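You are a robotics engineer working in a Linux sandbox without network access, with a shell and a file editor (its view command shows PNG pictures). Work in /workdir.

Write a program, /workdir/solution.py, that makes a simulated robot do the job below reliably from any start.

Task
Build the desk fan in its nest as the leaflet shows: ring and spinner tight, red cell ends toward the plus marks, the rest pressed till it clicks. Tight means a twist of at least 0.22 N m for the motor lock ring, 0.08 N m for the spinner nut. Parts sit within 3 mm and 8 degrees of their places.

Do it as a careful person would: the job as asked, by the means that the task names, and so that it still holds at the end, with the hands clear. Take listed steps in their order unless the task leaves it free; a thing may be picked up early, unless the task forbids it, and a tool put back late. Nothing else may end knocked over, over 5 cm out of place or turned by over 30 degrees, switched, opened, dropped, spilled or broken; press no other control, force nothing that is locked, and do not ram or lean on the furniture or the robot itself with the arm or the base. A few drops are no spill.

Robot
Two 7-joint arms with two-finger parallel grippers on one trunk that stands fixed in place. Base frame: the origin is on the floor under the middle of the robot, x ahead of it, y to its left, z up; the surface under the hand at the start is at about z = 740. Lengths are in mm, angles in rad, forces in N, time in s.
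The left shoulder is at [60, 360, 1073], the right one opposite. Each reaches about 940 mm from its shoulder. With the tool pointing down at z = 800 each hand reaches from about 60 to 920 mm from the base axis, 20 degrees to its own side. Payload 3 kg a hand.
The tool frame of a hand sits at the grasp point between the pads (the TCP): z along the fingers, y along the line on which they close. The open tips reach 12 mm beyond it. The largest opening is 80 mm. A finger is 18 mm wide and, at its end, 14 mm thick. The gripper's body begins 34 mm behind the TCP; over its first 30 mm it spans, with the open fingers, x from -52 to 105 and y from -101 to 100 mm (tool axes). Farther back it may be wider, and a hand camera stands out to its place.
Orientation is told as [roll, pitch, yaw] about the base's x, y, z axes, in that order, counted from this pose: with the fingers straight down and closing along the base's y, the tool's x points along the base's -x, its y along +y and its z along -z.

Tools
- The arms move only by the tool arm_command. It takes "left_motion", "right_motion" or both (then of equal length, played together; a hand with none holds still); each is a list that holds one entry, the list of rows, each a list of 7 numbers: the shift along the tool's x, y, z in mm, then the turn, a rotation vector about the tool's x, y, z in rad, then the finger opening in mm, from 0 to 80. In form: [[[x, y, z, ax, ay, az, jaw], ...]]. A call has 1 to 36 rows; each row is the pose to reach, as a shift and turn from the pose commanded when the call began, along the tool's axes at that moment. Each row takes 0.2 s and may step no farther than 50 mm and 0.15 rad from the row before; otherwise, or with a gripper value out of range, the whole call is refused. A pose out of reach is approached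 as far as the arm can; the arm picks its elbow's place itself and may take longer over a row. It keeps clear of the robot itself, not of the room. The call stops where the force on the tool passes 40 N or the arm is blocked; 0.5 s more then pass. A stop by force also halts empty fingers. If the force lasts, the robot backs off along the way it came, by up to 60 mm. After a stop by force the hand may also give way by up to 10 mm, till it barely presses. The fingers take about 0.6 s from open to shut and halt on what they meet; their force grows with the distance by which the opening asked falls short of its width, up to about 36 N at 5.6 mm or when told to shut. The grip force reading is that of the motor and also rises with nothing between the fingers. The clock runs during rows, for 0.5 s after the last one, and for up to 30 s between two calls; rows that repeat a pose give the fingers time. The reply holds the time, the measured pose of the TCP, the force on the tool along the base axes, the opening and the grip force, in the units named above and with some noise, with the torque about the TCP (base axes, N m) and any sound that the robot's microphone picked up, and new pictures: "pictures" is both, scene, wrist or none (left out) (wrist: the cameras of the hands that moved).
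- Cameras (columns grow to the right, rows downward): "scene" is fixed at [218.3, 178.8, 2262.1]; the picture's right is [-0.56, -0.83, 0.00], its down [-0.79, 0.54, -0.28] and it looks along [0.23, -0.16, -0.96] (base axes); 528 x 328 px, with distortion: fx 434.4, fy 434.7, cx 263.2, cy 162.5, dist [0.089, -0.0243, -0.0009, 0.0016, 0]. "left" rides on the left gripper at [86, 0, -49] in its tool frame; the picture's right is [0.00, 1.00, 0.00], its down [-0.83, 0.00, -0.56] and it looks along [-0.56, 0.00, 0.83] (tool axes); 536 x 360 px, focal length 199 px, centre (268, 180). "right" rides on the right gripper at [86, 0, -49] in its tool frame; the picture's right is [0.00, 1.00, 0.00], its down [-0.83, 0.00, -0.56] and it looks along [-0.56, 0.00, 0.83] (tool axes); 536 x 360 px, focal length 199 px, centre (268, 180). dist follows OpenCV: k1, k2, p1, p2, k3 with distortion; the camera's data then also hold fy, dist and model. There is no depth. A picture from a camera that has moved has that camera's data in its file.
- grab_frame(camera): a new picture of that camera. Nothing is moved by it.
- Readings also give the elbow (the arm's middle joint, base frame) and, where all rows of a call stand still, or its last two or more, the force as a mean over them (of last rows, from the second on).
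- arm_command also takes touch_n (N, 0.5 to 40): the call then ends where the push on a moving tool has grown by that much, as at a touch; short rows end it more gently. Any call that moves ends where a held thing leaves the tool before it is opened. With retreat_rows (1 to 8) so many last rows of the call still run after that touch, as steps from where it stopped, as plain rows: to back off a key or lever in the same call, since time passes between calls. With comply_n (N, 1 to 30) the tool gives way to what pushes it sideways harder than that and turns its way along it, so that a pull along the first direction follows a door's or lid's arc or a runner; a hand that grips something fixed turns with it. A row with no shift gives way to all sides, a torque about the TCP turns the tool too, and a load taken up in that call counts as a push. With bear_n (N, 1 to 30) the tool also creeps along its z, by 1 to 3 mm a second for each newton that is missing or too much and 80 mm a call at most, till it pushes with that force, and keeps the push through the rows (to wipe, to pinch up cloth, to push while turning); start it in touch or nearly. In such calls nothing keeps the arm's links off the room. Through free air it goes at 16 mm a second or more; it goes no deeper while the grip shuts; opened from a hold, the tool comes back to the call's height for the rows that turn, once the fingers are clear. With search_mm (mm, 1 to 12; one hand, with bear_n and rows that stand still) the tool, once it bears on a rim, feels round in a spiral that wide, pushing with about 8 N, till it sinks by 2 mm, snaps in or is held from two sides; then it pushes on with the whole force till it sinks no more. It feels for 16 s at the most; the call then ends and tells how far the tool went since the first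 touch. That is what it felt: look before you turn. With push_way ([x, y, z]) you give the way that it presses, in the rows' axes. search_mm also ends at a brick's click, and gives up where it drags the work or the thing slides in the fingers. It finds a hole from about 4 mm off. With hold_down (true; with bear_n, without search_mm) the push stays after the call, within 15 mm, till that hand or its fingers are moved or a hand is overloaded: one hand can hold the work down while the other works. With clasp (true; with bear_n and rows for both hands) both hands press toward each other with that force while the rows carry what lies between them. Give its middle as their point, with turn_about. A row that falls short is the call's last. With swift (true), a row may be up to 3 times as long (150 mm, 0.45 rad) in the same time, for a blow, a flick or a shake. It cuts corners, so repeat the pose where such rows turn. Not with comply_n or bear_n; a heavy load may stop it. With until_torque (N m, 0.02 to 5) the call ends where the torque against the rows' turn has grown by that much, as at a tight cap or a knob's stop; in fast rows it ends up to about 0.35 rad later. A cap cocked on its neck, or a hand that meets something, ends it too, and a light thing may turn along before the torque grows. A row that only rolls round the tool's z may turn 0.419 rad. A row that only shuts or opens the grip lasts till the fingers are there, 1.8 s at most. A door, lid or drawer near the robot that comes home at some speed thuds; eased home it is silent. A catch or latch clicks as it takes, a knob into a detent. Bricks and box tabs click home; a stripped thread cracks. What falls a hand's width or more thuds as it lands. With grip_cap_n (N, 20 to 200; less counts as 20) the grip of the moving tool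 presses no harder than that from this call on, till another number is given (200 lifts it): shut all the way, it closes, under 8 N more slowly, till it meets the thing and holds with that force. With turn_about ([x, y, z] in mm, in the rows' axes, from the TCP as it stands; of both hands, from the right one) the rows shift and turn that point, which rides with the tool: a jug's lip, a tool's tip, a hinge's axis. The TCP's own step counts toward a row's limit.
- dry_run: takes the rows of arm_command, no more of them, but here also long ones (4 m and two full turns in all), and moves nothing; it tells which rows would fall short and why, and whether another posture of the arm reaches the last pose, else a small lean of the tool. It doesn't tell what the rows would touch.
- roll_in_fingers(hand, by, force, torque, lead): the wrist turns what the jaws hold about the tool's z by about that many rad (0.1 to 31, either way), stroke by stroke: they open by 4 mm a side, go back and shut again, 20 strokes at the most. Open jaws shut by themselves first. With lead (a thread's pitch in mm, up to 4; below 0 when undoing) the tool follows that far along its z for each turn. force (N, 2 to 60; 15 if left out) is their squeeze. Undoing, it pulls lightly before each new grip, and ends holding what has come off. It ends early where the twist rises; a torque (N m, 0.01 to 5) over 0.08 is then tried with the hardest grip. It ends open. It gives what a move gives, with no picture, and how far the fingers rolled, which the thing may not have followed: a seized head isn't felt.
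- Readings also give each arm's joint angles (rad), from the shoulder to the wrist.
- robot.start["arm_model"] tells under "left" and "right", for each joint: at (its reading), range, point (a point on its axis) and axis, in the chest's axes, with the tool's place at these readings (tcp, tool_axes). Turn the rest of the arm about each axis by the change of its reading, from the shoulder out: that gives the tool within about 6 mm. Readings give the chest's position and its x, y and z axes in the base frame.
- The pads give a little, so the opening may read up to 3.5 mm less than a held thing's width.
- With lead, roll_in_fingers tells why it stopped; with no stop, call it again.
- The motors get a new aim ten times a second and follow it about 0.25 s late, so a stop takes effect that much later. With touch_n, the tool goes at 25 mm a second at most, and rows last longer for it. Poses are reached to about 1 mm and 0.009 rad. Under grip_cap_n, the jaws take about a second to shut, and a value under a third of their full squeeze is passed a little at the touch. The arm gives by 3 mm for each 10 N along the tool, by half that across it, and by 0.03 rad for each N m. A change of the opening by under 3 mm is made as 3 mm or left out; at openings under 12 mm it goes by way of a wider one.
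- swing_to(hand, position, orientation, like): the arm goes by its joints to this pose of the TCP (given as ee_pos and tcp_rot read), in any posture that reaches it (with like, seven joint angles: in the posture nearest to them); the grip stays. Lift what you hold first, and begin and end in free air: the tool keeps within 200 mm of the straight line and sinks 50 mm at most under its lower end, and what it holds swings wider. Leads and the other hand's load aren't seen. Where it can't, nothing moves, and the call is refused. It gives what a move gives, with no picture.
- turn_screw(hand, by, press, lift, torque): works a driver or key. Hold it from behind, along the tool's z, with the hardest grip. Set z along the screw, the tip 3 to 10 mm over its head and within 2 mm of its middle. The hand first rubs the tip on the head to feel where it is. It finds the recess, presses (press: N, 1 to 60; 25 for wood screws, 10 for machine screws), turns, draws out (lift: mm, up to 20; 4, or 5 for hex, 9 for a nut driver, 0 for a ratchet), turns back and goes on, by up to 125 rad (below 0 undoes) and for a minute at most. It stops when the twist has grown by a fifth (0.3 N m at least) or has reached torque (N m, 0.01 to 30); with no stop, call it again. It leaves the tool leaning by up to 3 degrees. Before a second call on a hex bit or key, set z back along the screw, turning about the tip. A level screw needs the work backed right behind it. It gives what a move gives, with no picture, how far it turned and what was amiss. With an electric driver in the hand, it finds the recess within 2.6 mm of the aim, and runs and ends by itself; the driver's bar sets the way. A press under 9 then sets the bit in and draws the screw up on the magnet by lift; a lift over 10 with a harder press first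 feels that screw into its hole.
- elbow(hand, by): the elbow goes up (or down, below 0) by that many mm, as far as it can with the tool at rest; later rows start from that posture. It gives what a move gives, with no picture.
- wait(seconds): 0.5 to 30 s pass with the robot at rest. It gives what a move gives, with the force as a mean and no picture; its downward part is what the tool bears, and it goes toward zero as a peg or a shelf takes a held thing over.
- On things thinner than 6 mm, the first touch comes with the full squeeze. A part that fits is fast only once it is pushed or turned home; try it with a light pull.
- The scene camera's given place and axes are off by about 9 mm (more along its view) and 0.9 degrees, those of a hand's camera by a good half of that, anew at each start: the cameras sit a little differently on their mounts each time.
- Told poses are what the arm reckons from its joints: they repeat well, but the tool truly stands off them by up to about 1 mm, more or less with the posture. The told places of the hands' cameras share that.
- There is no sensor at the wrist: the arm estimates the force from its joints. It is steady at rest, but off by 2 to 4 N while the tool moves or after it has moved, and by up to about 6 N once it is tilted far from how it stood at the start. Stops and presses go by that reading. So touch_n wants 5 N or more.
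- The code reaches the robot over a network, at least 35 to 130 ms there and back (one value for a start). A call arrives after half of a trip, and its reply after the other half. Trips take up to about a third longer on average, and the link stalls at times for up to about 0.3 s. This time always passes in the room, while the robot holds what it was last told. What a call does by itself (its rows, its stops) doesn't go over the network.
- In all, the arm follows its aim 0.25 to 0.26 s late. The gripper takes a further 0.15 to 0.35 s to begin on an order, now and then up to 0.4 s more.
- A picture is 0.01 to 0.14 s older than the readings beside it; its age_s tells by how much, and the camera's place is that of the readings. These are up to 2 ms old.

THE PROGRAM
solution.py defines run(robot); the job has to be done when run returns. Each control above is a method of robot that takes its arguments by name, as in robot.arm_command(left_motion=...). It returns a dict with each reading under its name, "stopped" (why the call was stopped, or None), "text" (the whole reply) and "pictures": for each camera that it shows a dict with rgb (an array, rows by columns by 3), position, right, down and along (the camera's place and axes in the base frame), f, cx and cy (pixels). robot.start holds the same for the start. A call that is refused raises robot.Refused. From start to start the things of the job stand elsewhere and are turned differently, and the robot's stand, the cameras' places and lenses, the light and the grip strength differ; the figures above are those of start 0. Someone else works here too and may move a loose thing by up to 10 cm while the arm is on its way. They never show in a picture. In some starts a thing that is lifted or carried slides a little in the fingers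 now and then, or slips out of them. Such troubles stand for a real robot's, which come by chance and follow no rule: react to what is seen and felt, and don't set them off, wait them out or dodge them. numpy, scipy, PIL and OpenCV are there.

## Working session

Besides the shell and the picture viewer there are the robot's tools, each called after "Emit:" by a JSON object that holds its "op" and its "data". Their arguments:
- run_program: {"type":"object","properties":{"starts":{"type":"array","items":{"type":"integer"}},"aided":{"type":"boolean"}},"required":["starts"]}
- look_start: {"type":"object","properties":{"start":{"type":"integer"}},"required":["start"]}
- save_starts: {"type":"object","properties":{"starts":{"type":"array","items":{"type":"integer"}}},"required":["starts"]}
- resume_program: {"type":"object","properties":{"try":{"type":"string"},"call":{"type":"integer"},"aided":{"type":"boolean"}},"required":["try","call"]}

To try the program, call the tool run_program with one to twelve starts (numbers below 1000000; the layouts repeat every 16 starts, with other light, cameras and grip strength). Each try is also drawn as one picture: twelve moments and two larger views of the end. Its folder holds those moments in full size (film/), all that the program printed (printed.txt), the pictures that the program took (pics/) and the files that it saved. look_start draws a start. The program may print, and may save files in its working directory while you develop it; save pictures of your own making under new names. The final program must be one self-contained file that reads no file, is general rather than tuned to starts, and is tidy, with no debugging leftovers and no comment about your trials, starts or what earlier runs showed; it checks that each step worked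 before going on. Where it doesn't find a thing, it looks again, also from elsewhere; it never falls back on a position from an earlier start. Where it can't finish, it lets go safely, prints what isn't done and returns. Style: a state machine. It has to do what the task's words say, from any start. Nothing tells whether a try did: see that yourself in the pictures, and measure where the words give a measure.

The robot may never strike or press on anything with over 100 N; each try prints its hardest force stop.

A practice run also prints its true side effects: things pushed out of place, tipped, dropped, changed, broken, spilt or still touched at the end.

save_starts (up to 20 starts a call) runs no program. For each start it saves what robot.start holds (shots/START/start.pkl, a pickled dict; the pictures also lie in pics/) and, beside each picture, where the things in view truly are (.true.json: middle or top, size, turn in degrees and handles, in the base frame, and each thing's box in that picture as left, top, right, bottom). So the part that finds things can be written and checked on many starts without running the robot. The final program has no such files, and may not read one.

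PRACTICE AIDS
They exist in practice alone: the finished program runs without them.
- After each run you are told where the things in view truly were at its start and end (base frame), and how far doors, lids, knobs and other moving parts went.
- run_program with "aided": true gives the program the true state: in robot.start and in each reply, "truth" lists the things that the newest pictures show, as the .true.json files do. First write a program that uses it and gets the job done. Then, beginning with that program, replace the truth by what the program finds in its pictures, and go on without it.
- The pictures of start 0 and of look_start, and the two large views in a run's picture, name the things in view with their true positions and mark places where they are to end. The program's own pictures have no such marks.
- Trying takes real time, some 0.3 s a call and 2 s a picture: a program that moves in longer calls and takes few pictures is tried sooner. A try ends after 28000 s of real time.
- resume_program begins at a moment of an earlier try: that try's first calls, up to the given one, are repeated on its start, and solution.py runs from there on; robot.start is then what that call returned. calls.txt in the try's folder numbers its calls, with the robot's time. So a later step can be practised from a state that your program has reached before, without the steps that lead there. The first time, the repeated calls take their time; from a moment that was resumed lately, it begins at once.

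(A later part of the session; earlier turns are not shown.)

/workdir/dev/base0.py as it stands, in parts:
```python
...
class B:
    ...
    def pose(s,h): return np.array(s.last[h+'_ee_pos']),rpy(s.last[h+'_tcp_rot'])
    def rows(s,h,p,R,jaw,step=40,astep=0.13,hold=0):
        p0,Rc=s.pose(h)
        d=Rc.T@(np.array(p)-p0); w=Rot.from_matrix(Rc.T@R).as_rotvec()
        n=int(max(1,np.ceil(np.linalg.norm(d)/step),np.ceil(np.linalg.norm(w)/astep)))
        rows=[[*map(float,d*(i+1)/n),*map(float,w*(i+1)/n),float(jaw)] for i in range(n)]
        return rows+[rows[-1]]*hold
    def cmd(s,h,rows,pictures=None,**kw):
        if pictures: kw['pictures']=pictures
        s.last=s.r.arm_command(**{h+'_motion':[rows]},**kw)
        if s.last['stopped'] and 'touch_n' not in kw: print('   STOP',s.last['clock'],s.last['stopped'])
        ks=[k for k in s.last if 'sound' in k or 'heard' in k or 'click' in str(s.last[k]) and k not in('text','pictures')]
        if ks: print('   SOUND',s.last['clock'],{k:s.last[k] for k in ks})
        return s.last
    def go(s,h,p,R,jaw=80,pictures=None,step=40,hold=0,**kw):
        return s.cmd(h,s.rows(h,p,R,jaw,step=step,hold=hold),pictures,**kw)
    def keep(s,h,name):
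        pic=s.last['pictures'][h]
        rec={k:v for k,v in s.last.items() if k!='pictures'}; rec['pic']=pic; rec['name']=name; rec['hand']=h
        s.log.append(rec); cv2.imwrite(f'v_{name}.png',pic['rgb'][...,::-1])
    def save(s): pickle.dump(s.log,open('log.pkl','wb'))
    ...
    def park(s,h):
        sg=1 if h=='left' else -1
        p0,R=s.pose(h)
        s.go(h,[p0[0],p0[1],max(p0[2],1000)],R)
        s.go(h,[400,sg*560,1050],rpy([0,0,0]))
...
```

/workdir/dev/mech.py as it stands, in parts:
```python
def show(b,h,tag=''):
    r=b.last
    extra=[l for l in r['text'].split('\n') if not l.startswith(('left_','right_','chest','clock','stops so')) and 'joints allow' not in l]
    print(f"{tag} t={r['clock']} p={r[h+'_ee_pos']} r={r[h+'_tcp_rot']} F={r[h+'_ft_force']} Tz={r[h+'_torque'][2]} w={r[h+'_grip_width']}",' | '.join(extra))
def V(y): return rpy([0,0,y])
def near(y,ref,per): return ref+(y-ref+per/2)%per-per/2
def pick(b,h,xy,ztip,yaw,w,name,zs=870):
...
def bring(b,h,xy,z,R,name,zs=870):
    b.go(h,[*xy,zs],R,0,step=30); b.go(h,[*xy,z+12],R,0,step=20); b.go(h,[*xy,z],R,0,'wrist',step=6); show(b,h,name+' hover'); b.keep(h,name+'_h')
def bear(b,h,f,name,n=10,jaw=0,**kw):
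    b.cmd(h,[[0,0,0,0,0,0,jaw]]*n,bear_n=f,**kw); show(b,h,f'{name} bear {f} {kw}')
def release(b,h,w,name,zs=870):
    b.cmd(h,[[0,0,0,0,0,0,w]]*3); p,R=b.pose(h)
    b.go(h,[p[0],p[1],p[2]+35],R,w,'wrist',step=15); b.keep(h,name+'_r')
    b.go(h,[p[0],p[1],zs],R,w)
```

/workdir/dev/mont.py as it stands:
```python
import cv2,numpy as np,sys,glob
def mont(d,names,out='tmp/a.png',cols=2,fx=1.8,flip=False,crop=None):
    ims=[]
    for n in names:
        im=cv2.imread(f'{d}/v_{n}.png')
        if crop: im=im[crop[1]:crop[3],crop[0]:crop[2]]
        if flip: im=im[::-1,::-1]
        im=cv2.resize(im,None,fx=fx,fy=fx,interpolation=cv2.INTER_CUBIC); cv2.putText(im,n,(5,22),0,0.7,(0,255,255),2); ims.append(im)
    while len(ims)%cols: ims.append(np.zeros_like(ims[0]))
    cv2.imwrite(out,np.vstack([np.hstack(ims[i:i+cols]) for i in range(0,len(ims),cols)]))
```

Emit:
{"op": "run_program", "data": {"starts": [9,25], "aided": true}}

```text
start 9: the program ran to its end; ended at 196 s after 117 calls; force stops 1, the hardest at 40 N; side effects: none; picture: runs/009_start9/film.png
truly, at the start (base frame, mm): fan motor middle [425.0, 284.0, 769.0], turned 172.0 degrees; fan propeller middle [609.0, -114.0, 750.0], turned -72.0 degrees; front guard middle [614.0, 356.0, 763.0], turned 180.0 degrees; speed board middle [629.0, -283.0, 756.0], turned 70.0 degrees; motor lock ring middle [452.0, -113.0, 750.0], turned 51.0 degrees; spinner nut middle [301.0, -192.0, 747.0], turned 172.0 degrees; centre cap middle [330.0, 214.0, 745.0], turned 79.0 degrees; retaining cap middle [363.0, 432.0, 746.0], turned -15.0 degrees; retaining cap middle [412.0, -20.0, 746.0], turned -159.0 degrees; retaining cap middle [422.0, 413.0, 746.0], turned -41.0 degrees; retaining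 cap middle [473.0, 302.0, 746.0], turned 162.0 degrees; battery cell middle [655.0, 13.0, 749.0], turned -101.0 degrees; battery cell middle [383.0, -312.0, 749.0], turned 172.0 degrees; foot cover middle [499.0, 494.0, 750.0], turned 169.0 degrees; speed knob middle [344.0, 328.0, 748.0], turned 35.0 degrees; desk fan leaflet middle [863.0, 17.0, 873.0], turned -91.0 degrees
truly, at the end (base frame, mm): fan motor middle [425.0, 284.0, 769.0], turned 172.0 degrees; fan propeller middle [609.0, -114.0, 750.0], turned -72.0 degrees; front guard middle [614.0, 356.0, 763.0], turned 180.0 degrees; speed board middle [397.0, 128.0, 766.0], turned 87.0 degrees; motor lock ring middle [452.0, -113.0, 750.0], turned 51.0 degrees; spinner nut middle [301.0, -192.0, 747.0], turned 172.0 degrees; centre cap middle [330.0, 214.0, 745.0], turned 79.0 degrees; retaining cap middle [363.0, 432.0, 746.0], turned -15.0 degrees; retaining cap middle [412.0, -20.0, 746.0], turned -159.0 degrees; retaining cap middle [422.0, 413.0, 746.0], turned -41.0 degrees; retaining cap middle [473.0, 302.0, 746.0], turned 162.0 degrees; foot cover middle [412.0, 131.0, 786.0], turned 91.0 degrees; speed knob middle [344.0, 328.0, 748.0], turned 35.0 degrees; desk fan body middle [490.0, 129.0, 777.0], turned -89.0 degrees; desk fan cell holder middle [465.0, -215.0, 745.0], turned -90.0 degrees
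.3 
board push bear 5 {} t=115.3 p=[410.7, 130.6, 811.3] r=[-0.003, -0.002, -0.007] F=[0.2, -1.2, 4.2] Tz=-0.07 w=12.6 
board push bear 15 {} t=117.1 p=[409.9, 130.9, 809.2] r=[-0.002, -0.005, -0.007] F=[-2.6, -2.6, 13.2] Tz=-0.05 w=12.9 
board push bear 25 {} t=118.9 p=[410.1, 132.0, 800.3] r=[0.002, -0.01, -0.009] F=[-5.8, -4.8, 24.1] Tz=0.05 w=12.9 
cover gripped t=134.3 p=[440.0, 505.4, 763.8] r=[-0.002, 0.002, -0.192] F=[-2.5, -1.6, 0.5] Tz=-0.14 w=47.3 
cover hover t=140.6 p=[411.3, 190.5, 812.1] r=[0.0, 0.002, -1.566] F=[-0.4, -1.3, 0.1] Tz=0.16 w=47.3 
cover bear 4 {} t=142.5 p=[411.1, 190.2, 806.2] r=[0.003, -0.001, -1.564] F=[-0.1, -0.3, 3.3] Tz=0.12 w=47.3 
cover bear 4 {} t=144.3 p=[410.9, 190.2, 806.2] r=[0.004, -0.002, -1.566] F=[-0.2, -0.7, 3.5] Tz=0.11 w=47.3 
cover bear 8 {} t=146.1 p=[411.0, 190.4, 805.7] r=[0.005, -0.007, -1.565] F=[-2.0, 1.0, 8.3] Tz=-0.08 w=47.3 
cover bear 12 {} t=147.9 p=[410.9, 191.1, 801.7] r=[0.003, -0.005, -1.564] F=[-1.1, 2.4, 7.7] Tz=0.08 w=47.3 
   STOP 156.7 stopped in row 3 (left hand): the force on the tool passed its limit at 40 N (the readings are from after the stop); the commanded pose is now the measured one
cover push bear 5 {} t=159.7 p=[412.0, 151.6, 811.6] r=[-0.002, -0.004, -0.003] F=[0.6, -0.9, 4.3] Tz=-0.11 w=0.0 
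cover push bear 10 {} t=161.5 p=[412.0, 151.6, 811.5] r=[-0.004, -0.005, -0.003] F=[-0.8, 0.0, 9.4] Tz=-0.09 w=0.0 
cover push bear 15 {} t=163.3 p=[412.1, 151.5, 811.4] r=[-0.003, -0.009, -0.004] F=[-2.0, 0.9, 14.5] Tz=-0.07 w=0.0 
cover push bear 20 {} t=165.1 p=[412.3, 151.4, 811.2] r=[-0.003, -0.01, -0.004] F=[-3.6, 2.0, 20.0] Tz=-0.07 w=0.0 
cover push bear 25 {} t=166.9 p=[412.5, 151.2, 811.2] r=[-0.003, -0.012, -0.003] F=[-5.0, 2.9, 22.9] Tz=-0.06 w=0.0 
cover push bear 30 {} t=168.7 p=[412.7, 151.1, 811.0] r=[-0.005, -0.016, -0.004] F=[-6.1, 1.6, 30.1] Tz=-0.05 w=0.0 
knob gripped t=178.7 p=[344.1, 328.4, 813.0] r=[-0.002, 0.0, 0.0] F=[-2.2, 1.0, 1.2] Tz=0.06 w=0.0 
knob hover t=184.0 p=[411.7, 129.8, 864.3] r=[-0.005, 0.0, 0.0] F=[-1.1, 1.9, 0.8] Tz=0.0 w=0.0 
knob bear 4 {} t=185.9 p=[411.1, 130.1, 858.0] r=[-0.003, 0.0, 0.002] F=[-1.5, 0.9, 0.3] Tz=0.09 w=0.0 
knob bear 8 {} t=187.7 p=[411.3, 130.4, 842.0] r=[-0.003, 0.0, 0.002] F=[-1.5, 1.3, -0.7] Tz=0.06 w=0.0 
knob bear 12 {} t=189.5 p=[411.8, 130.2, 818.1] r=[-0.003, 0.0, 0.002] F=[-1.9, 1.4, -0.5] Tz=0.06 w=0.0 
knob bear 16 {} t=191.3 p=[412.0, 129.5, 811.1] r=[-0.002, -0.007, 0.002] F=[-4.7, 2.8, 16.8] Tz=0.11 w=0.0

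start 25: the program ran to its end; ended at 190 s after 117 calls; force stops 0; side effects: none; picture: runs/009_start25/film.png
truly, at the start (base frame, mm): fan motor middle [425.0, 284.0, 769.0], turned 172.0 degrees; fan propeller middle [609.0, -114.0, 750.0], turned -72.0 degrees; front guard middle [614.0, 356.0, 763.0], turned 180.0 degrees; speed board middle [629.0, -283.0, 756.0], turned 70.0 degrees; motor lock ring middle [452.0, -113.0, 750.0], turned 51.0 degrees; spinner nut middle [301.0, -192.0, 747.0], turned 172.0 degrees; centre cap middle [330.0, 214.0, 745.0], turned 79.0 degrees; retaining cap middle [363.0, 432.0, 746.0], turned -15.0 degrees; retaining cap middle [412.0, -20.0, 746.0], turned -159.0 degrees; retaining cap middle [422.0, 413.0, 746.0], turned -41.0 degrees; retaining cap middle [473.0, 302.0, 746.0], turned 162.0 degrees; battery cell middle [655.0, 13.0, 749.0], turned -101.0 degrees; battery cell middle [383.0, -312.0, 749.0], turned 172.0 degrees; foot cover middle [499.0, 494.0, 750.0], turned 169.0 degrees; speed knob middle [344.0, 328.0, 748.0], turned 35.0 degrees; desk fan cell holder middle [465.0, -215.0, 745.0], turned -90.0 degrees
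truly, at the end (base frame, mm): fan motor middle [425.0, 284.0, 769.0], turned 172.0 degrees; fan propeller middle [609.0, -114.0, 750.0], turned -72.0 degrees; front guard middle [614.0, 356.0, 763.0], turned 180.0 degrees; speed board middle [392.0, 142.0, 766.0], turned 44.0 degrees; motor lock ring middle [452.0, -113.0, 750.0], turned 51.0 degrees; spinner nut middle [301.0, -192.0, 747.0], turned 172.0 degrees; centre cap middle [330.0, 214.0, 745.0], turned 79.0 degrees; retaining cap middle [363.0, 432.0, 746.0], turned -15.0 degrees; retaining cap middle [412.0, -20.0, 746.0], turned -159.0 degrees; retaining cap middle [422.0, 413.0, 746.0], turned -41.0 degrees; retaining cap middle [473.0, 302.0, 746.0], turned 162.0 degrees; battery cell middle [401.0, 190.0, 768.0], turned -90.0 degrees; battery cell middle [400.0, 72.0, 768.0], turned 89.0 degrees; foot cover middle [574.0, 485.0, 750.0], turned 168.0 degrees; speed knob middle [344.0, 328.0, 748.0], turned 35.0 degrees; desk fan body middle [488.0, 130.0, 777.0], turned -91.0 degrees
ear 12 {} t=100.0 p=[410.7, 129.4, 773.3] r=[0.001, 0.0, -0.003] F=[-2.6, -3.8, 12.8] Tz=0.09 w=12.8 
board bear 16 {} t=101.8 p=[410.8, 129.5, 773.3] r=[0.001, 0.0, -0.003] F=[-3.3, -4.4, 15.0] Tz=0.07 w=12.8 
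board push bear 5 {} t=111.6 p=[411.3, 131.1, 810.9] r=[0.004, -0.005, 0.003] F=[0.5, 0.2, 4.7] Tz=0.17 w=12.5 
board push bear 15 {} t=113.4 p=[410.7, 131.6, 808.7] r=[0.003, -0.007, 0.002] F=[-4.4, -3.0, 14.1] Tz=0.14 w=12.8 
board push bear 25 {} t=115.1 p=[410.9, 132.3, 800.1] r=[0.005, -0.01, 0.002] F=[-6.6, -5.7, 23.6] Tz=0.14 w=12.8 
cover gripped t=131.4 p=[441.2, 505.7, 764.2] r=[-0.006, -0.007, -0.195] F=[0.2, 1.4, -1.0] Tz=-0.16 w=0.0 
cover hover t=137.9 p=[410.7, 190.5, 811.9] r=[0.0, -0.002, -1.564] F=[-0.4, 0.6, 2.1] Tz=-0.04 w=0.0 
cover bear 4 {} t=139.6 p=[410.9, 190.3, 806.5] r=[0.0, -0.002, -1.564] F=[-0.1, 2.5, -0.6] Tz=-0.07 w=0.0 
cover bear 4 {} t=141.4 p=[410.7, 190.1, 797.0] r=[0.0, -0.002, -1.564] F=[-0.4, 1.1, 0.6] Tz=-0.01 w=0.0 
cover bear 8 {} t=143.1 p=[410.3, 190.2, 788.3] r=[-0.002, 0.0, -1.564] F=[-3.2, 1.9, 7.9] Tz=-0.01 w=0.0 
cover bear 12 {} t=144.9 p=[410.6, 190.1, 788.2] r=[-0.004, 0.0, -1.564] F=[-4.0, 2.3, 11.4] Tz=-0.05 w=0.0 
cover push bear 5 {} t=156.4 p=[411.2, 152.1, 798.4] r=[-0.007, 0.001, -0.007] F=[-1.1, 2.9, 4.9] Tz=0.02 w=0.0 
cover push bear 10 {} t=158.1 p=[412.0, 152.2, 798.3] r=[-0.011, -0.002, -0.002] F=[-2.7, 3.5, 10.0] Tz=0.02 w=0.0 
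cover push bear 15 {} t=159.9 p=[412.5, 151.9, 798.1] r=[-0.012, -0.003, 0.0] F=[-1.7, 4.1, 14.9] Tz=-0.02 w=0.0 
cover push bear 20 {} t=161.6 p=[412.7, 152.2, 797.7] r=[-0.009, -0.007, -0.002] F=[-3.1, 4.8, 19.9] Tz=-0.01 w=0.0 
cover push bear 25 {} t=163.4 p=[412.9, 152.2, 797.5] r=[-0.01, -0.009, -0.002] F=[-3.1, 5.0, 25.3] Tz=0.0 w=0.0 
cover push bear 30 {} t=165.1 p=[413.2, 152.4, 797.2] r=[-0.01, -0.009, -0.003] F=[-4.1, 6.7, 30.7] Tz=-0.04 w=0.0 
knob gripped t=174.1 p=[344.7, 327.8, 812.6] r=[0.0, 0.0, -0.007] F=[-0.1, 2.1, -1.0] Tz=0.04 w=0.0 
knob hover t=179.3 p=[410.7, 130.2, 863.3] r=[0.003, 0.0, 0.0] F=[0.3, 2.1, 0.8] Tz=-0.02 w=0.0 
knob bear 4 {} t=181.1 p=[410.7, 129.9, 860.0] r=[0.003, 0.0, 0.002] F=[-0.6, 0.6, 1.3] Tz=-0.05 w=0.0 
knob bear 8 {} t=182.8 p=[410.8, 130.1, 848.1] r=[0.003, 0.0, 0.002] F=[-0.8, 2.5, 0.1] Tz=0.0 w=0.0 
knob bear 12 {} t=184.6 p=[410.3, 129.9, 827.7] r=[0.003, 0.0, 0.002] F=[-1.5, 1.1, 1.0] Tz=0.05 w=0.0 
knob bear 16 {} t=186.3 p=[410.6, 130.3, 802.2] r=[0.003, 0.0, 0.002] F=[-0.3, 0.9, -0.6] Tz=-0.15 w=0.0
```

```bash
cd /workdir; ls runs; for d in runs/*_start9 runs/*_start25; do ls -la --time-style=full-iso $d/printed.txt; done | tail -2; cut -c1-200 runs/009_start9/printed.txt
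```

```text
002_start1
003_start9
004_start9
005_start9
006_start9
007_start9
008_start9
009_start25
009_start9
-rw-r--r-- 1 agent agent 4884 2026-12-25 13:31:37.252787917 +0000 runs/009_start9/printed.txt
-rw-r--r-- 1 agent agent 4690 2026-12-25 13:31:20.596399750 +0000 runs/009_start25/printed.txt
cell gripped t=13.8 p=[383.4, -312.2, 757.2] r=[-0.002, -0.001, 3.005] F=[0.2, -0.1, 1.6] Tz=0.03 w=17.0 
cell hover t=20.9 p=[410.7, 71.1, 782.5] r=[0.0, 0.002, 1.571] F=[-0.7, -0.2, 0.4] Tz=0.0 w=17.0 
cell bear 4 {} t=22.8 p=[410.8, 70.7, 774.8] r=[0.0, 0.002, 1.571] F=[-1.4, 0.1, 0.5] Tz=-0.01 w=17.0 
cell bear 8 {} t=24.6 p=[411.2, 70.8, 772.7] r=[-0.002, 0.0, 1.571] F=[-0.9, -0.8, 6.4] Tz=-0.06 w=17.0 
cell bear 12 {} t=26.4 p=[411.0, 70.9, 768.5] r=[0.0, 0.002, 1.571] F=[-4.0, -3.2, 11.5] Tz=0.03 w=17.0 
cell bear 16 {} t=28.2 p=[411.0, 71.0, 768.3] r=[-0.002, 0.0, 1.571] F=[-3.0, -3.8, 15.5] Tz=0.05 w=17.0 
cell push bear 5 {} t=40.1 p=[410.6, 70.4, 783.0] r=[-0.009, 0.0, 0.007] F=[0.4, 0.0, 1.1] Tz=-0.02 w=0.0 
cell push bear 15 {} t=41.9 p=[411.0, 70.7, 781.0] r=[-0.004, -0.002, 0.007] F=[-3.5, -5.3, 15.2] Tz=0.08 w=0.0 
cell push bear 25 {} t=43.7 p=[410.9, 70.9, 780.9] r=[-0.002, -0.004, 0.007] F=[-3.8, -7.4, 23.7] Tz=0.09 w=0.0 
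cell2 gripped t=54.3 p=[655.1, 12.8, 756.5] r=[0.002, 0.005, 1.377] F=[-0.8, 0.8, 1.8] Tz=0.0 w=17.0 
cell2 hover t=61.0 p=[410.9, 188.6, 782.7] r=[0.0, -0.002, 1.573] F=[-1.0, -0.2, 0.7] Tz=0.03 w=17.0 
cell2 bear 4 {} t=63.2 p=[411.1, 189.0, 776.5] r=[0.0, -0.002, 1.573] F=[-1.0, 0.4, 0.7] Tz=0.06 w=17.0 
cell2 push bear 5 {} t=74.3 p=[411.9, 188.9, 786.9] r=[0.007, -0.002, 0.0] F=[0.6, -0.5, 4.3] Tz=-0.02 w=0.0 
cell2 push bear 10 {} t=76.2 p=[412.1, 188.8, 782.6] r=[0.007, -0.002, 0.0] F=[0.4, -0.8, 6.6] Tz=0.09 w=0.0 
   SOUND 78.0 {'heard': 'snap'}
cell2 push bear 15 {} t=78.0 p=[412.3, 189.4, 780.8] r=[0.005, -0.002, 0.0] F=[-1.3, -3.8, 14.6] Tz=0.09 w=0.0 heard: snap
cell2 push bear 20 {} t=79.9 p=[412.4, 189.4, 780.7] r=[0.005, -0.002, 0.0] F=[-2.9, -6.4, 20.8] Tz=0.12 w=0.0 
board gripped t=90.9 p=[628.7, -283.3, 758.1] r=[0.0, 0.0, -0.356] F=[0.2, 0.7, 0.6] Tz=-0.03 w=13.3 
board hover t=98.5 p=[411.6, 130.6, 784.8] r=[0.004, 0.004, 0.002] F=[-0.4, -0.3, 0.4] Tz=-0.11 w=13.3 
board bear 4 {} t=100.4 p=[411.6, 130.0, 774.7] r=[0.002, 0.004, 0.002] F=[-0.2, 0.7, 0.3] Tz=0.08 w=13.3 
board bear 8 {} t=102.2 p=[411.7, 130.2, 773.5] r=[0.0, 0.003, 0.002] F=[-2.1, -1.8, 7.6] Tz=0.12 w=13.3 
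board bear 12 {} t=104.0 p=[411.7, 130.2, 773.5] r=[0.0, 0.003, 0.002] F=[-3.2, -3.6, 12.1] Tz=0.08 w=13.3 
board bear 16 {} t=105.8 p=[411.7, 130.2, 773.5] r=[0.002, 0.002, 0.002] F=[-4.5, -5.3, 16.4] Tz=0.1 w=13.3 
board push bear 5 {} t=115.3 p=[410.7, 130.6, 811.3] r=[-0.003, -0.002, -0.007] F=[0.2, -1.2, 4.2] Tz=-0.07 w=12.6 
board push bear 15 {} t=117.1 p=[409.9, 130.9, 809.2] r=[-0.002, -0.005, -0.007] F=[-2.6, -2.6, 13.2] Tz=-0.05 w=12.9 
board push bear 25 {} t=118.9 p=[410.1, 132.0, 800.3] r=[0.002, -0.01, -0.009] F=[-5.8, -4.8, 24.1] Tz=0.05 w=12.9 
cover gripped t=134.3 p=[440.0, 505.4, 763.8] r=[-0.002, 0.002, -0.192] F=[-2.5, -1.6, 0.5] Tz=-0.14 w=47.3 
cover hover t=140.6 p=[411.3, 190.5, 812.1] r=[0.0, 0.002, -1.566] F=[-0.4, -1.3, 0.1] Tz=0.16 w=47.3 
cover bear 4 {} t=142.5 p=[411.1, 190.2, 806.2] r=[0.003, -0.001, -1.564] F=[-0.1, -0.3, 3.3] Tz=0.12 w=47.3 
cover bear 4 {} t=144.3 p=[410.9, 190.2, 806.2] r=[0.004, -0.002, -1.566] F=[-0.2, -0.7, 3.5] Tz=0.11 w=47.3 
cover bear 8 {} t=146.1 p=[411.0, 190.4, 805.7] r=[0.005, -0.007, -1.565] F=[-2.0, 1.0, 8.3] Tz=-0.08 w=47.3 
cover bear 12 {} t=147.9 p=[410.9, 191.1, 801.7] r=[0.003, -0.005, -1.564] F=[-1.1, 2.4, 7.7] Tz=0.08 w=47.3 
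   STOP 156.7 stopped in row 3 (left hand): the force on the tool passed its limit at 40 N (the readings are from after the stop); the commanded pose is now the measured one
cover push bear 5 {} t=159.7 p=[412.0, 151.6, 811.6] r=[-0.002, -0.004, -0.003] F=[0.6, -0.9, 4.3] Tz=-0.11 w=0.0 
cover push bear 10 {} t=161.5 p=[412.0, 151.6, 811.5] r=[-0.004, -0.005, -0.003] F=[-0.8, 0.0, 9.4] Tz=-0.09 w=0.0 
cover push bear 15 {} t=163.3 p=[412.1, 151.5, 811.4] r=[-0.003, -0.009, -0.004] F=[-2.0, 0.9, 14.5] Tz=-0.07 w=0.0 
cover push bear 20 {} t=165.1 p=[412.3, 151.4, 811.2] r=[-0.003, -0.01, -0.004] F=[-3.6, 2.0, 20.0] Tz=-0.07 w=0.0 
cover push bear 25 {} t=166.9 p=[412.5, 151.2, 811.2] r=[-0.003, -0.012, -0.003] F=[-5.0, 2.9, 22.9] Tz=-0.06 w=0.0 
cover push bear 30 {} t=168.7 p=[412.7, 151.1, 811.0] r=[-0.005, -0.016, -0.004] F=[-6.1, 1.6, 30.1] Tz=-0.05 w=0.0 
knob gripped t=178.7 p=[344.1, 328.4, 813.0] r=[-0.002, 0.0, 0.0] F=[-2.2, 1.0, 1.2] Tz=0.06 w=0.0 
knob hover t=184.0 p=[411.7, 129.8, 864.3] r=[-0.005, 0.0, 0.0] F=[-1.1, 1.9, 0.8] Tz=0.0 w=0.0 
knob bear 4 {} t=185.9 p=[411.1, 130.1, 858.0] r=[-0.003, 0.0, 0.002] F=[-1.5, 0.9, 0.3] Tz=0.09 w=0.0 
knob bear 8 {} t=187.7 p=[411.3, 130.4, 842.0] r=[-0.003, 0.0, 0.002] F=[-1.5, 1.3, -0.7] Tz=0.06 w=0.0 
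knob bear 12 {} t=189.5 p=[411.8, 130.2, 818.1] r=[-0.003, 0.0, 0.002] F=[-1.9, 1.4, -0.5] Tz=0.06 w=0.0 
knob bear 16 {} t=191.3 p=[412.0, 129.5, 811.1] r=[-0.002, -0.007, 0.002] F=[-4.7, 2.8, 16.8] Tz=0.11 w=0.0 
```

```bash
cd /workdir; python3 -c "
import sys; sys.path.insert(0,'dev')
from mont import *
d='runs/009_start9'
mont(d,['cell_h','cell_r','cell2_r','cell2_p','board_g','board_h','board_r','board_p','cover_h'],cols=3,fx=1.9,crop=(100,110,436,360))
"; grep -n "" runs/009_start9/calls.txt | sed -n 58,75p | tr '\n' ';'; grep board runs/009_start25/printed.txt | cut -c1-150
```

```text
58:58 100.4 s arm_command;59:59 102.2 s arm_command;60:60 104.0 s arm_command;61:61 105.8 s arm_command;62:62 107.9 s arm_command;63:63 109.1 s arm_command;64:64 110.1 s arm_command;65:65 111.4 s arm_command;66:66 112.5 s arm_command;67:67 113.5 s arm_command;68:68 115.3 s arm_command;69:69 117.1 s arm_command;70:70 118.9 s arm_command;71:71 120.5 s arm_command;72:72 121.7 s arm_command;73:73 123.3 s arm_command;74:74 127.7 s arm_command;75:75 128.5 s arm_command;board gripped t=87.3 p=[628.9, -282.3, 758.3] r=[0.0, -0.002, -0.349] F=[-0.2, -1.5, 0.4] Tz=-0.01 w=12.8 
board hover t=94.8 p=[410.8, 129.5, 783.3] r=[0.0, -0.002, -0.003] F=[-0.2, -0.1, 0.5] Tz=0.11 w=12.8 
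board bear 4 {} t=96.5 p=[410.4, 130.2, 778.4] r=[0.001, -0.002, -0.003] F=[0.3, 0.3, 3.9] Tz=0.09 w=12.8 
board bear 8 {} t=98.3 p=[410.7, 129.4, 773.3] r=[0.001, 0.0, -0.003] F=[-1.4, -2.0, 8.1] Tz=0.09 w=12.8 
board bear 12 {} t=100.0 p=[410.7, 129.4, 773.3] r=[0.001, 0.0, -0.003] F=[-2.6, -3.8, 12.8] Tz=0.09 w=12.8 
board bear 16 {} t=101.8 p=[410.8, 129.5, 773.3] r=[0.001, 0.0, -0.003] F=[-3.3, -4.4, 15.0] Tz=0.07 w=12.8 
board push bear 5 {} t=111.6 p=[411.3, 131.1, 810.9] r=[0.004, -0.005, 0.003] F=[0.5, 0.2, 4.7] Tz=0.17 w=12.5 
board push bear 15 {} t=113.4 p=[410.7, 131.6, 808.7] r=[0.003, -0.007, 0.002] F=[-4.4, -3.0, 14.1] Tz=0.14 w=12.8 
board push bear 25 {} t=115.1 p=[410.9, 132.3, 800.1] r=[0.005, -0.01, 0.002] F=[-6.6, -5.7, 23.6] Tz=0.14 w=12.8 
```

View /workdir/tmp/a.png

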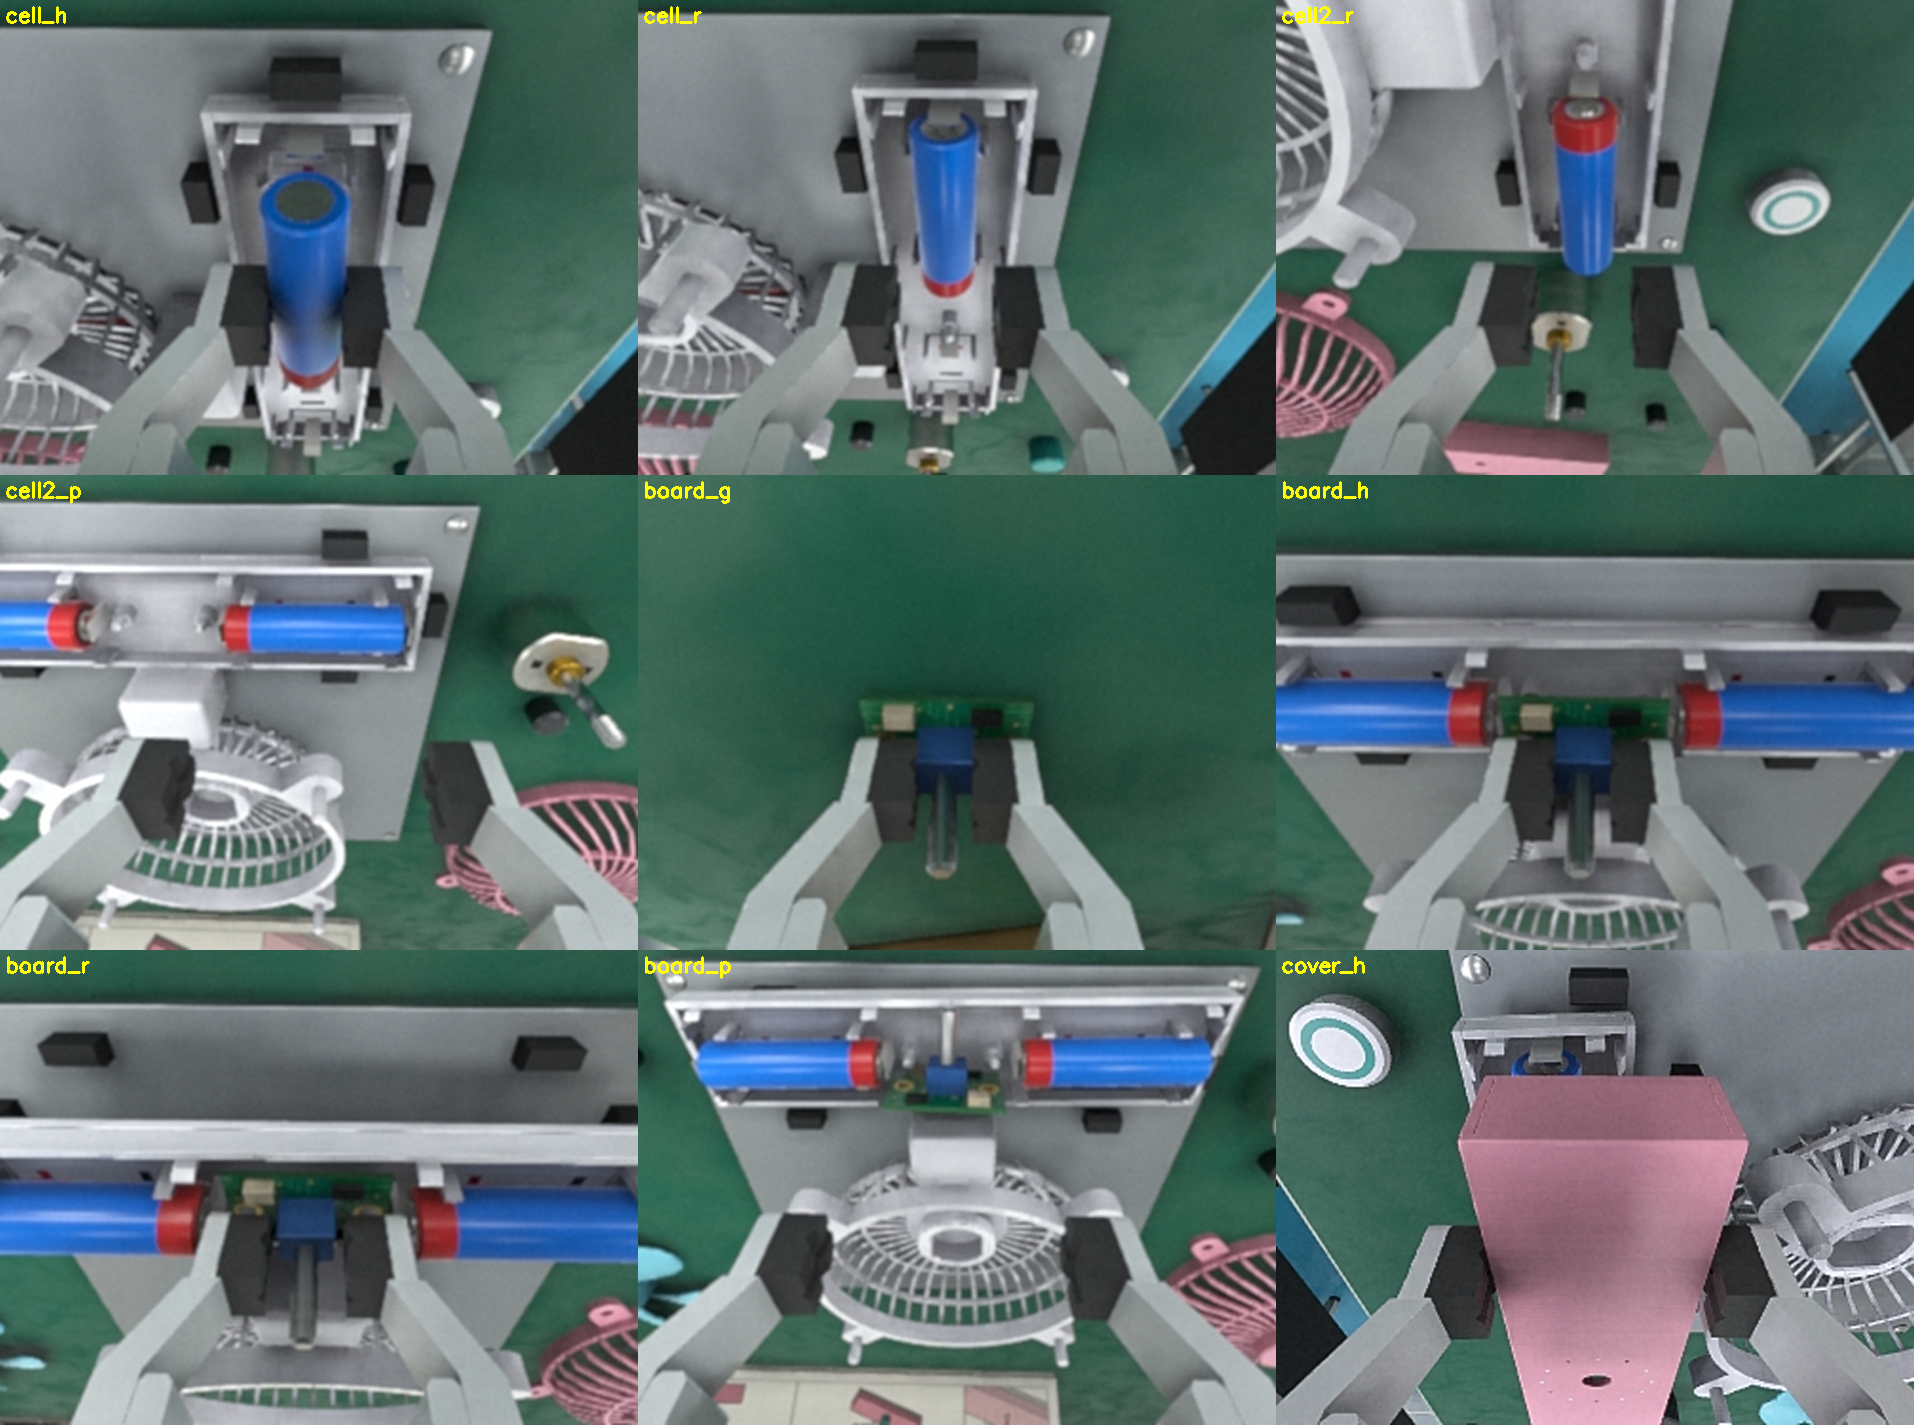

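```bash
cd /workdir; cat >> dev/mech.py <<'E'
def push(b,h,xy,z,R,name,fs):
    b.go(h,[*xy,850],R,0); b.go(h,[*xy,z+12+12],R,0,step=20); b.go(h,[*xy,z+12+3],R,0,step=6)
    for f in fs: bear(b,h,f,name+' push',n=6)
    b.go(h,[*xy,z+50],R,0,step=10); b.go(h,[*xy,z+50],R,60,'wrist',hold=2); b.keep(h,name+'_p')
def now(b,h,name,xy):
    p0,R=b.pose(h)
    b.go(h,[p0[0],p0[1],max(p0[2],860)],R,80)
    b.go(h,[xy[0]+40,xy[1],860],V(0),80,'wrist')
    t=min([t for t in b.last['truth'] if t['name']==name],key=lambda t:np.hypot(*(np.array(t['centre'][:2])-xy)))
    return np.array(t['centre'][:2]),np.radians(t['yaw'])
def curve(b,h,n,d,jaw,name):
    out=[]
    for i in range(n):
        r=b.cmd(h,[[0,0,0,0,0,d,jaw]]); out.append((r[h+'_tcp_rot'][2],r[h+'_torque'][2]))
    print(name,' '.join(f'{a:.2f}:{t:.2f}' for a,t in out))
E
cat dev/base0.py dev/mech.py > solution.py; cat >> solution.py <<'E'
def run(robot):
    b=B(robot); H=(535,130); F=(411,130)
    s=int(os.getcwd().split('start')[-1])
    if s==9:
        b.park('left'); h='right'
        g=pick(b,h,(383,-312),745,np.radians(-8),18,'cell',zs=850)
        bring(b,h,(F[0],F[1]-59),762+g+4,V(np.pi/2),'cell',zs=850)
        for f in (4,4,8,12): bear(b,h,f,'cell',n=6)
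        release(b,h,24,'cell',zs=850)
        push(b,h,(F[0],F[1]-59),771,V(0),'cell',(10,15))
        g=pick(b,h,(629,-283),752.5,np.radians(-20),6,'board',zs=850)
        bring(b,h,F,762+g+4,V(0),'board',zs=850)
        for f in (4,8,12,16): bear(b,h,f,'board',n=6)
        release(b,h,13,'board',zs=850)
        push(b,h,F,788,V(0),'board',(5,15))
        b.park(h); h='left'
        a=np.radians(169); c=np.array([499,494])+60*np.array([np.cos(a),np.sin(a)])
        g=pick(b,h,c,752,np.radians(-11),48,'cover',zs=860)
        bring(b,h,(F[0],F[1]+60),788+g,V(-np.pi/2),'cover',zs=860)
        for f in (4,4,4,4,8): bear(b,h,f,'cover',n=6)
        release(b,h,58,'cover')
        push(b,h,(F[0],F[1]+22),783,V(0),'cover',(5,10,15,20,25,30))
        b.go(h,[344,328,860],V(0))
        for y in (0,-0.8,-1.57,0.8,1.57):
            print(y,robot.dry_run(left_motion=[b.rows(h,[344,328,860],V(y),40,step=500,astep=3)+b.rows(h,[344,328,756],V(y),40,step=500,astep=3)])['text'])
        g=pick(b,h,(344,328),744,-1.57,24,'knob',zs=850)
        bring(b,h,F,787+g+4,V(0),'knob',zs=850)
        for f in (4,8,12,16): bear(b,h,f,'knob',n=6)
        release(b,h,36,'knob')
    else:
        b.park('right'); h='left'
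        c,y=now(b,h,'fan motor',(425,284)); g=pick(b,h,c,757,near(y-np.pi/2,-0.5,np.pi),28,'motor')
        bring(b,h,H,763+g+5,V(0),'motor')
        for f in (5,10): bear(b,h,f,'motor')
        release(b,h,44,'motor'); b.park(h); h='right'
        if s==41:
            c,y=now(b,h,'motor lock ring',(452,-113)); g=pick(b,h,c,746,0.5,53,'ring')
            bring(b,h,H,772+g,V(0.8),'ring')
            bear(b,h,5,'ring'); bear(b,h,5,'ring'); w=65; lead=2; tq=0.3
        else:
            c,y=now(b,h,'fan propeller',(609,-114)); g=pick(b,h,c,756,0.5,30,'prop')
            bring(b,h,H,807+g+4,V(0.8),'prop')
            for f in (5,10,10): bear(b,h,f,'prop')
            release(b,h,45,'prop')
            c,y=now(b,h,'spinner nut',(301,-192)); g=pick(b,h,c,744,0.5,26,'nut')
            bring(b,h,H,807+g+4,V(0.8),'nut')
            bear(b,h,5,'nut'); w=39; lead=1; tq=0.12
        for i in range(3):
            b.last=robot.roll_in_fingers(hand=h,by=31,force=20,torque=tq,lead=lead); show(b,h,'roll')
            if 'twist' in b.last['text']: break
        p,_=b.pose(h); b.go(h,[*H,p[2]],V(2.5),w,'wrist'); b.keep(h,'tight')
        curve(b,h,8,0.04,w,'open')
        b.cmd(h,[[0,0,0,0,0,0,0]]*3)
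        curve(b,h,25,0.02,0,'shut'); curve(b,h,30,0.06,0,'shut')
        b.cmd(h,[[0,0,0,0,0,0,w]]*3,'wrist'); b.keep(h,'end')
    b.save()
E
```

```text
(no output)
```

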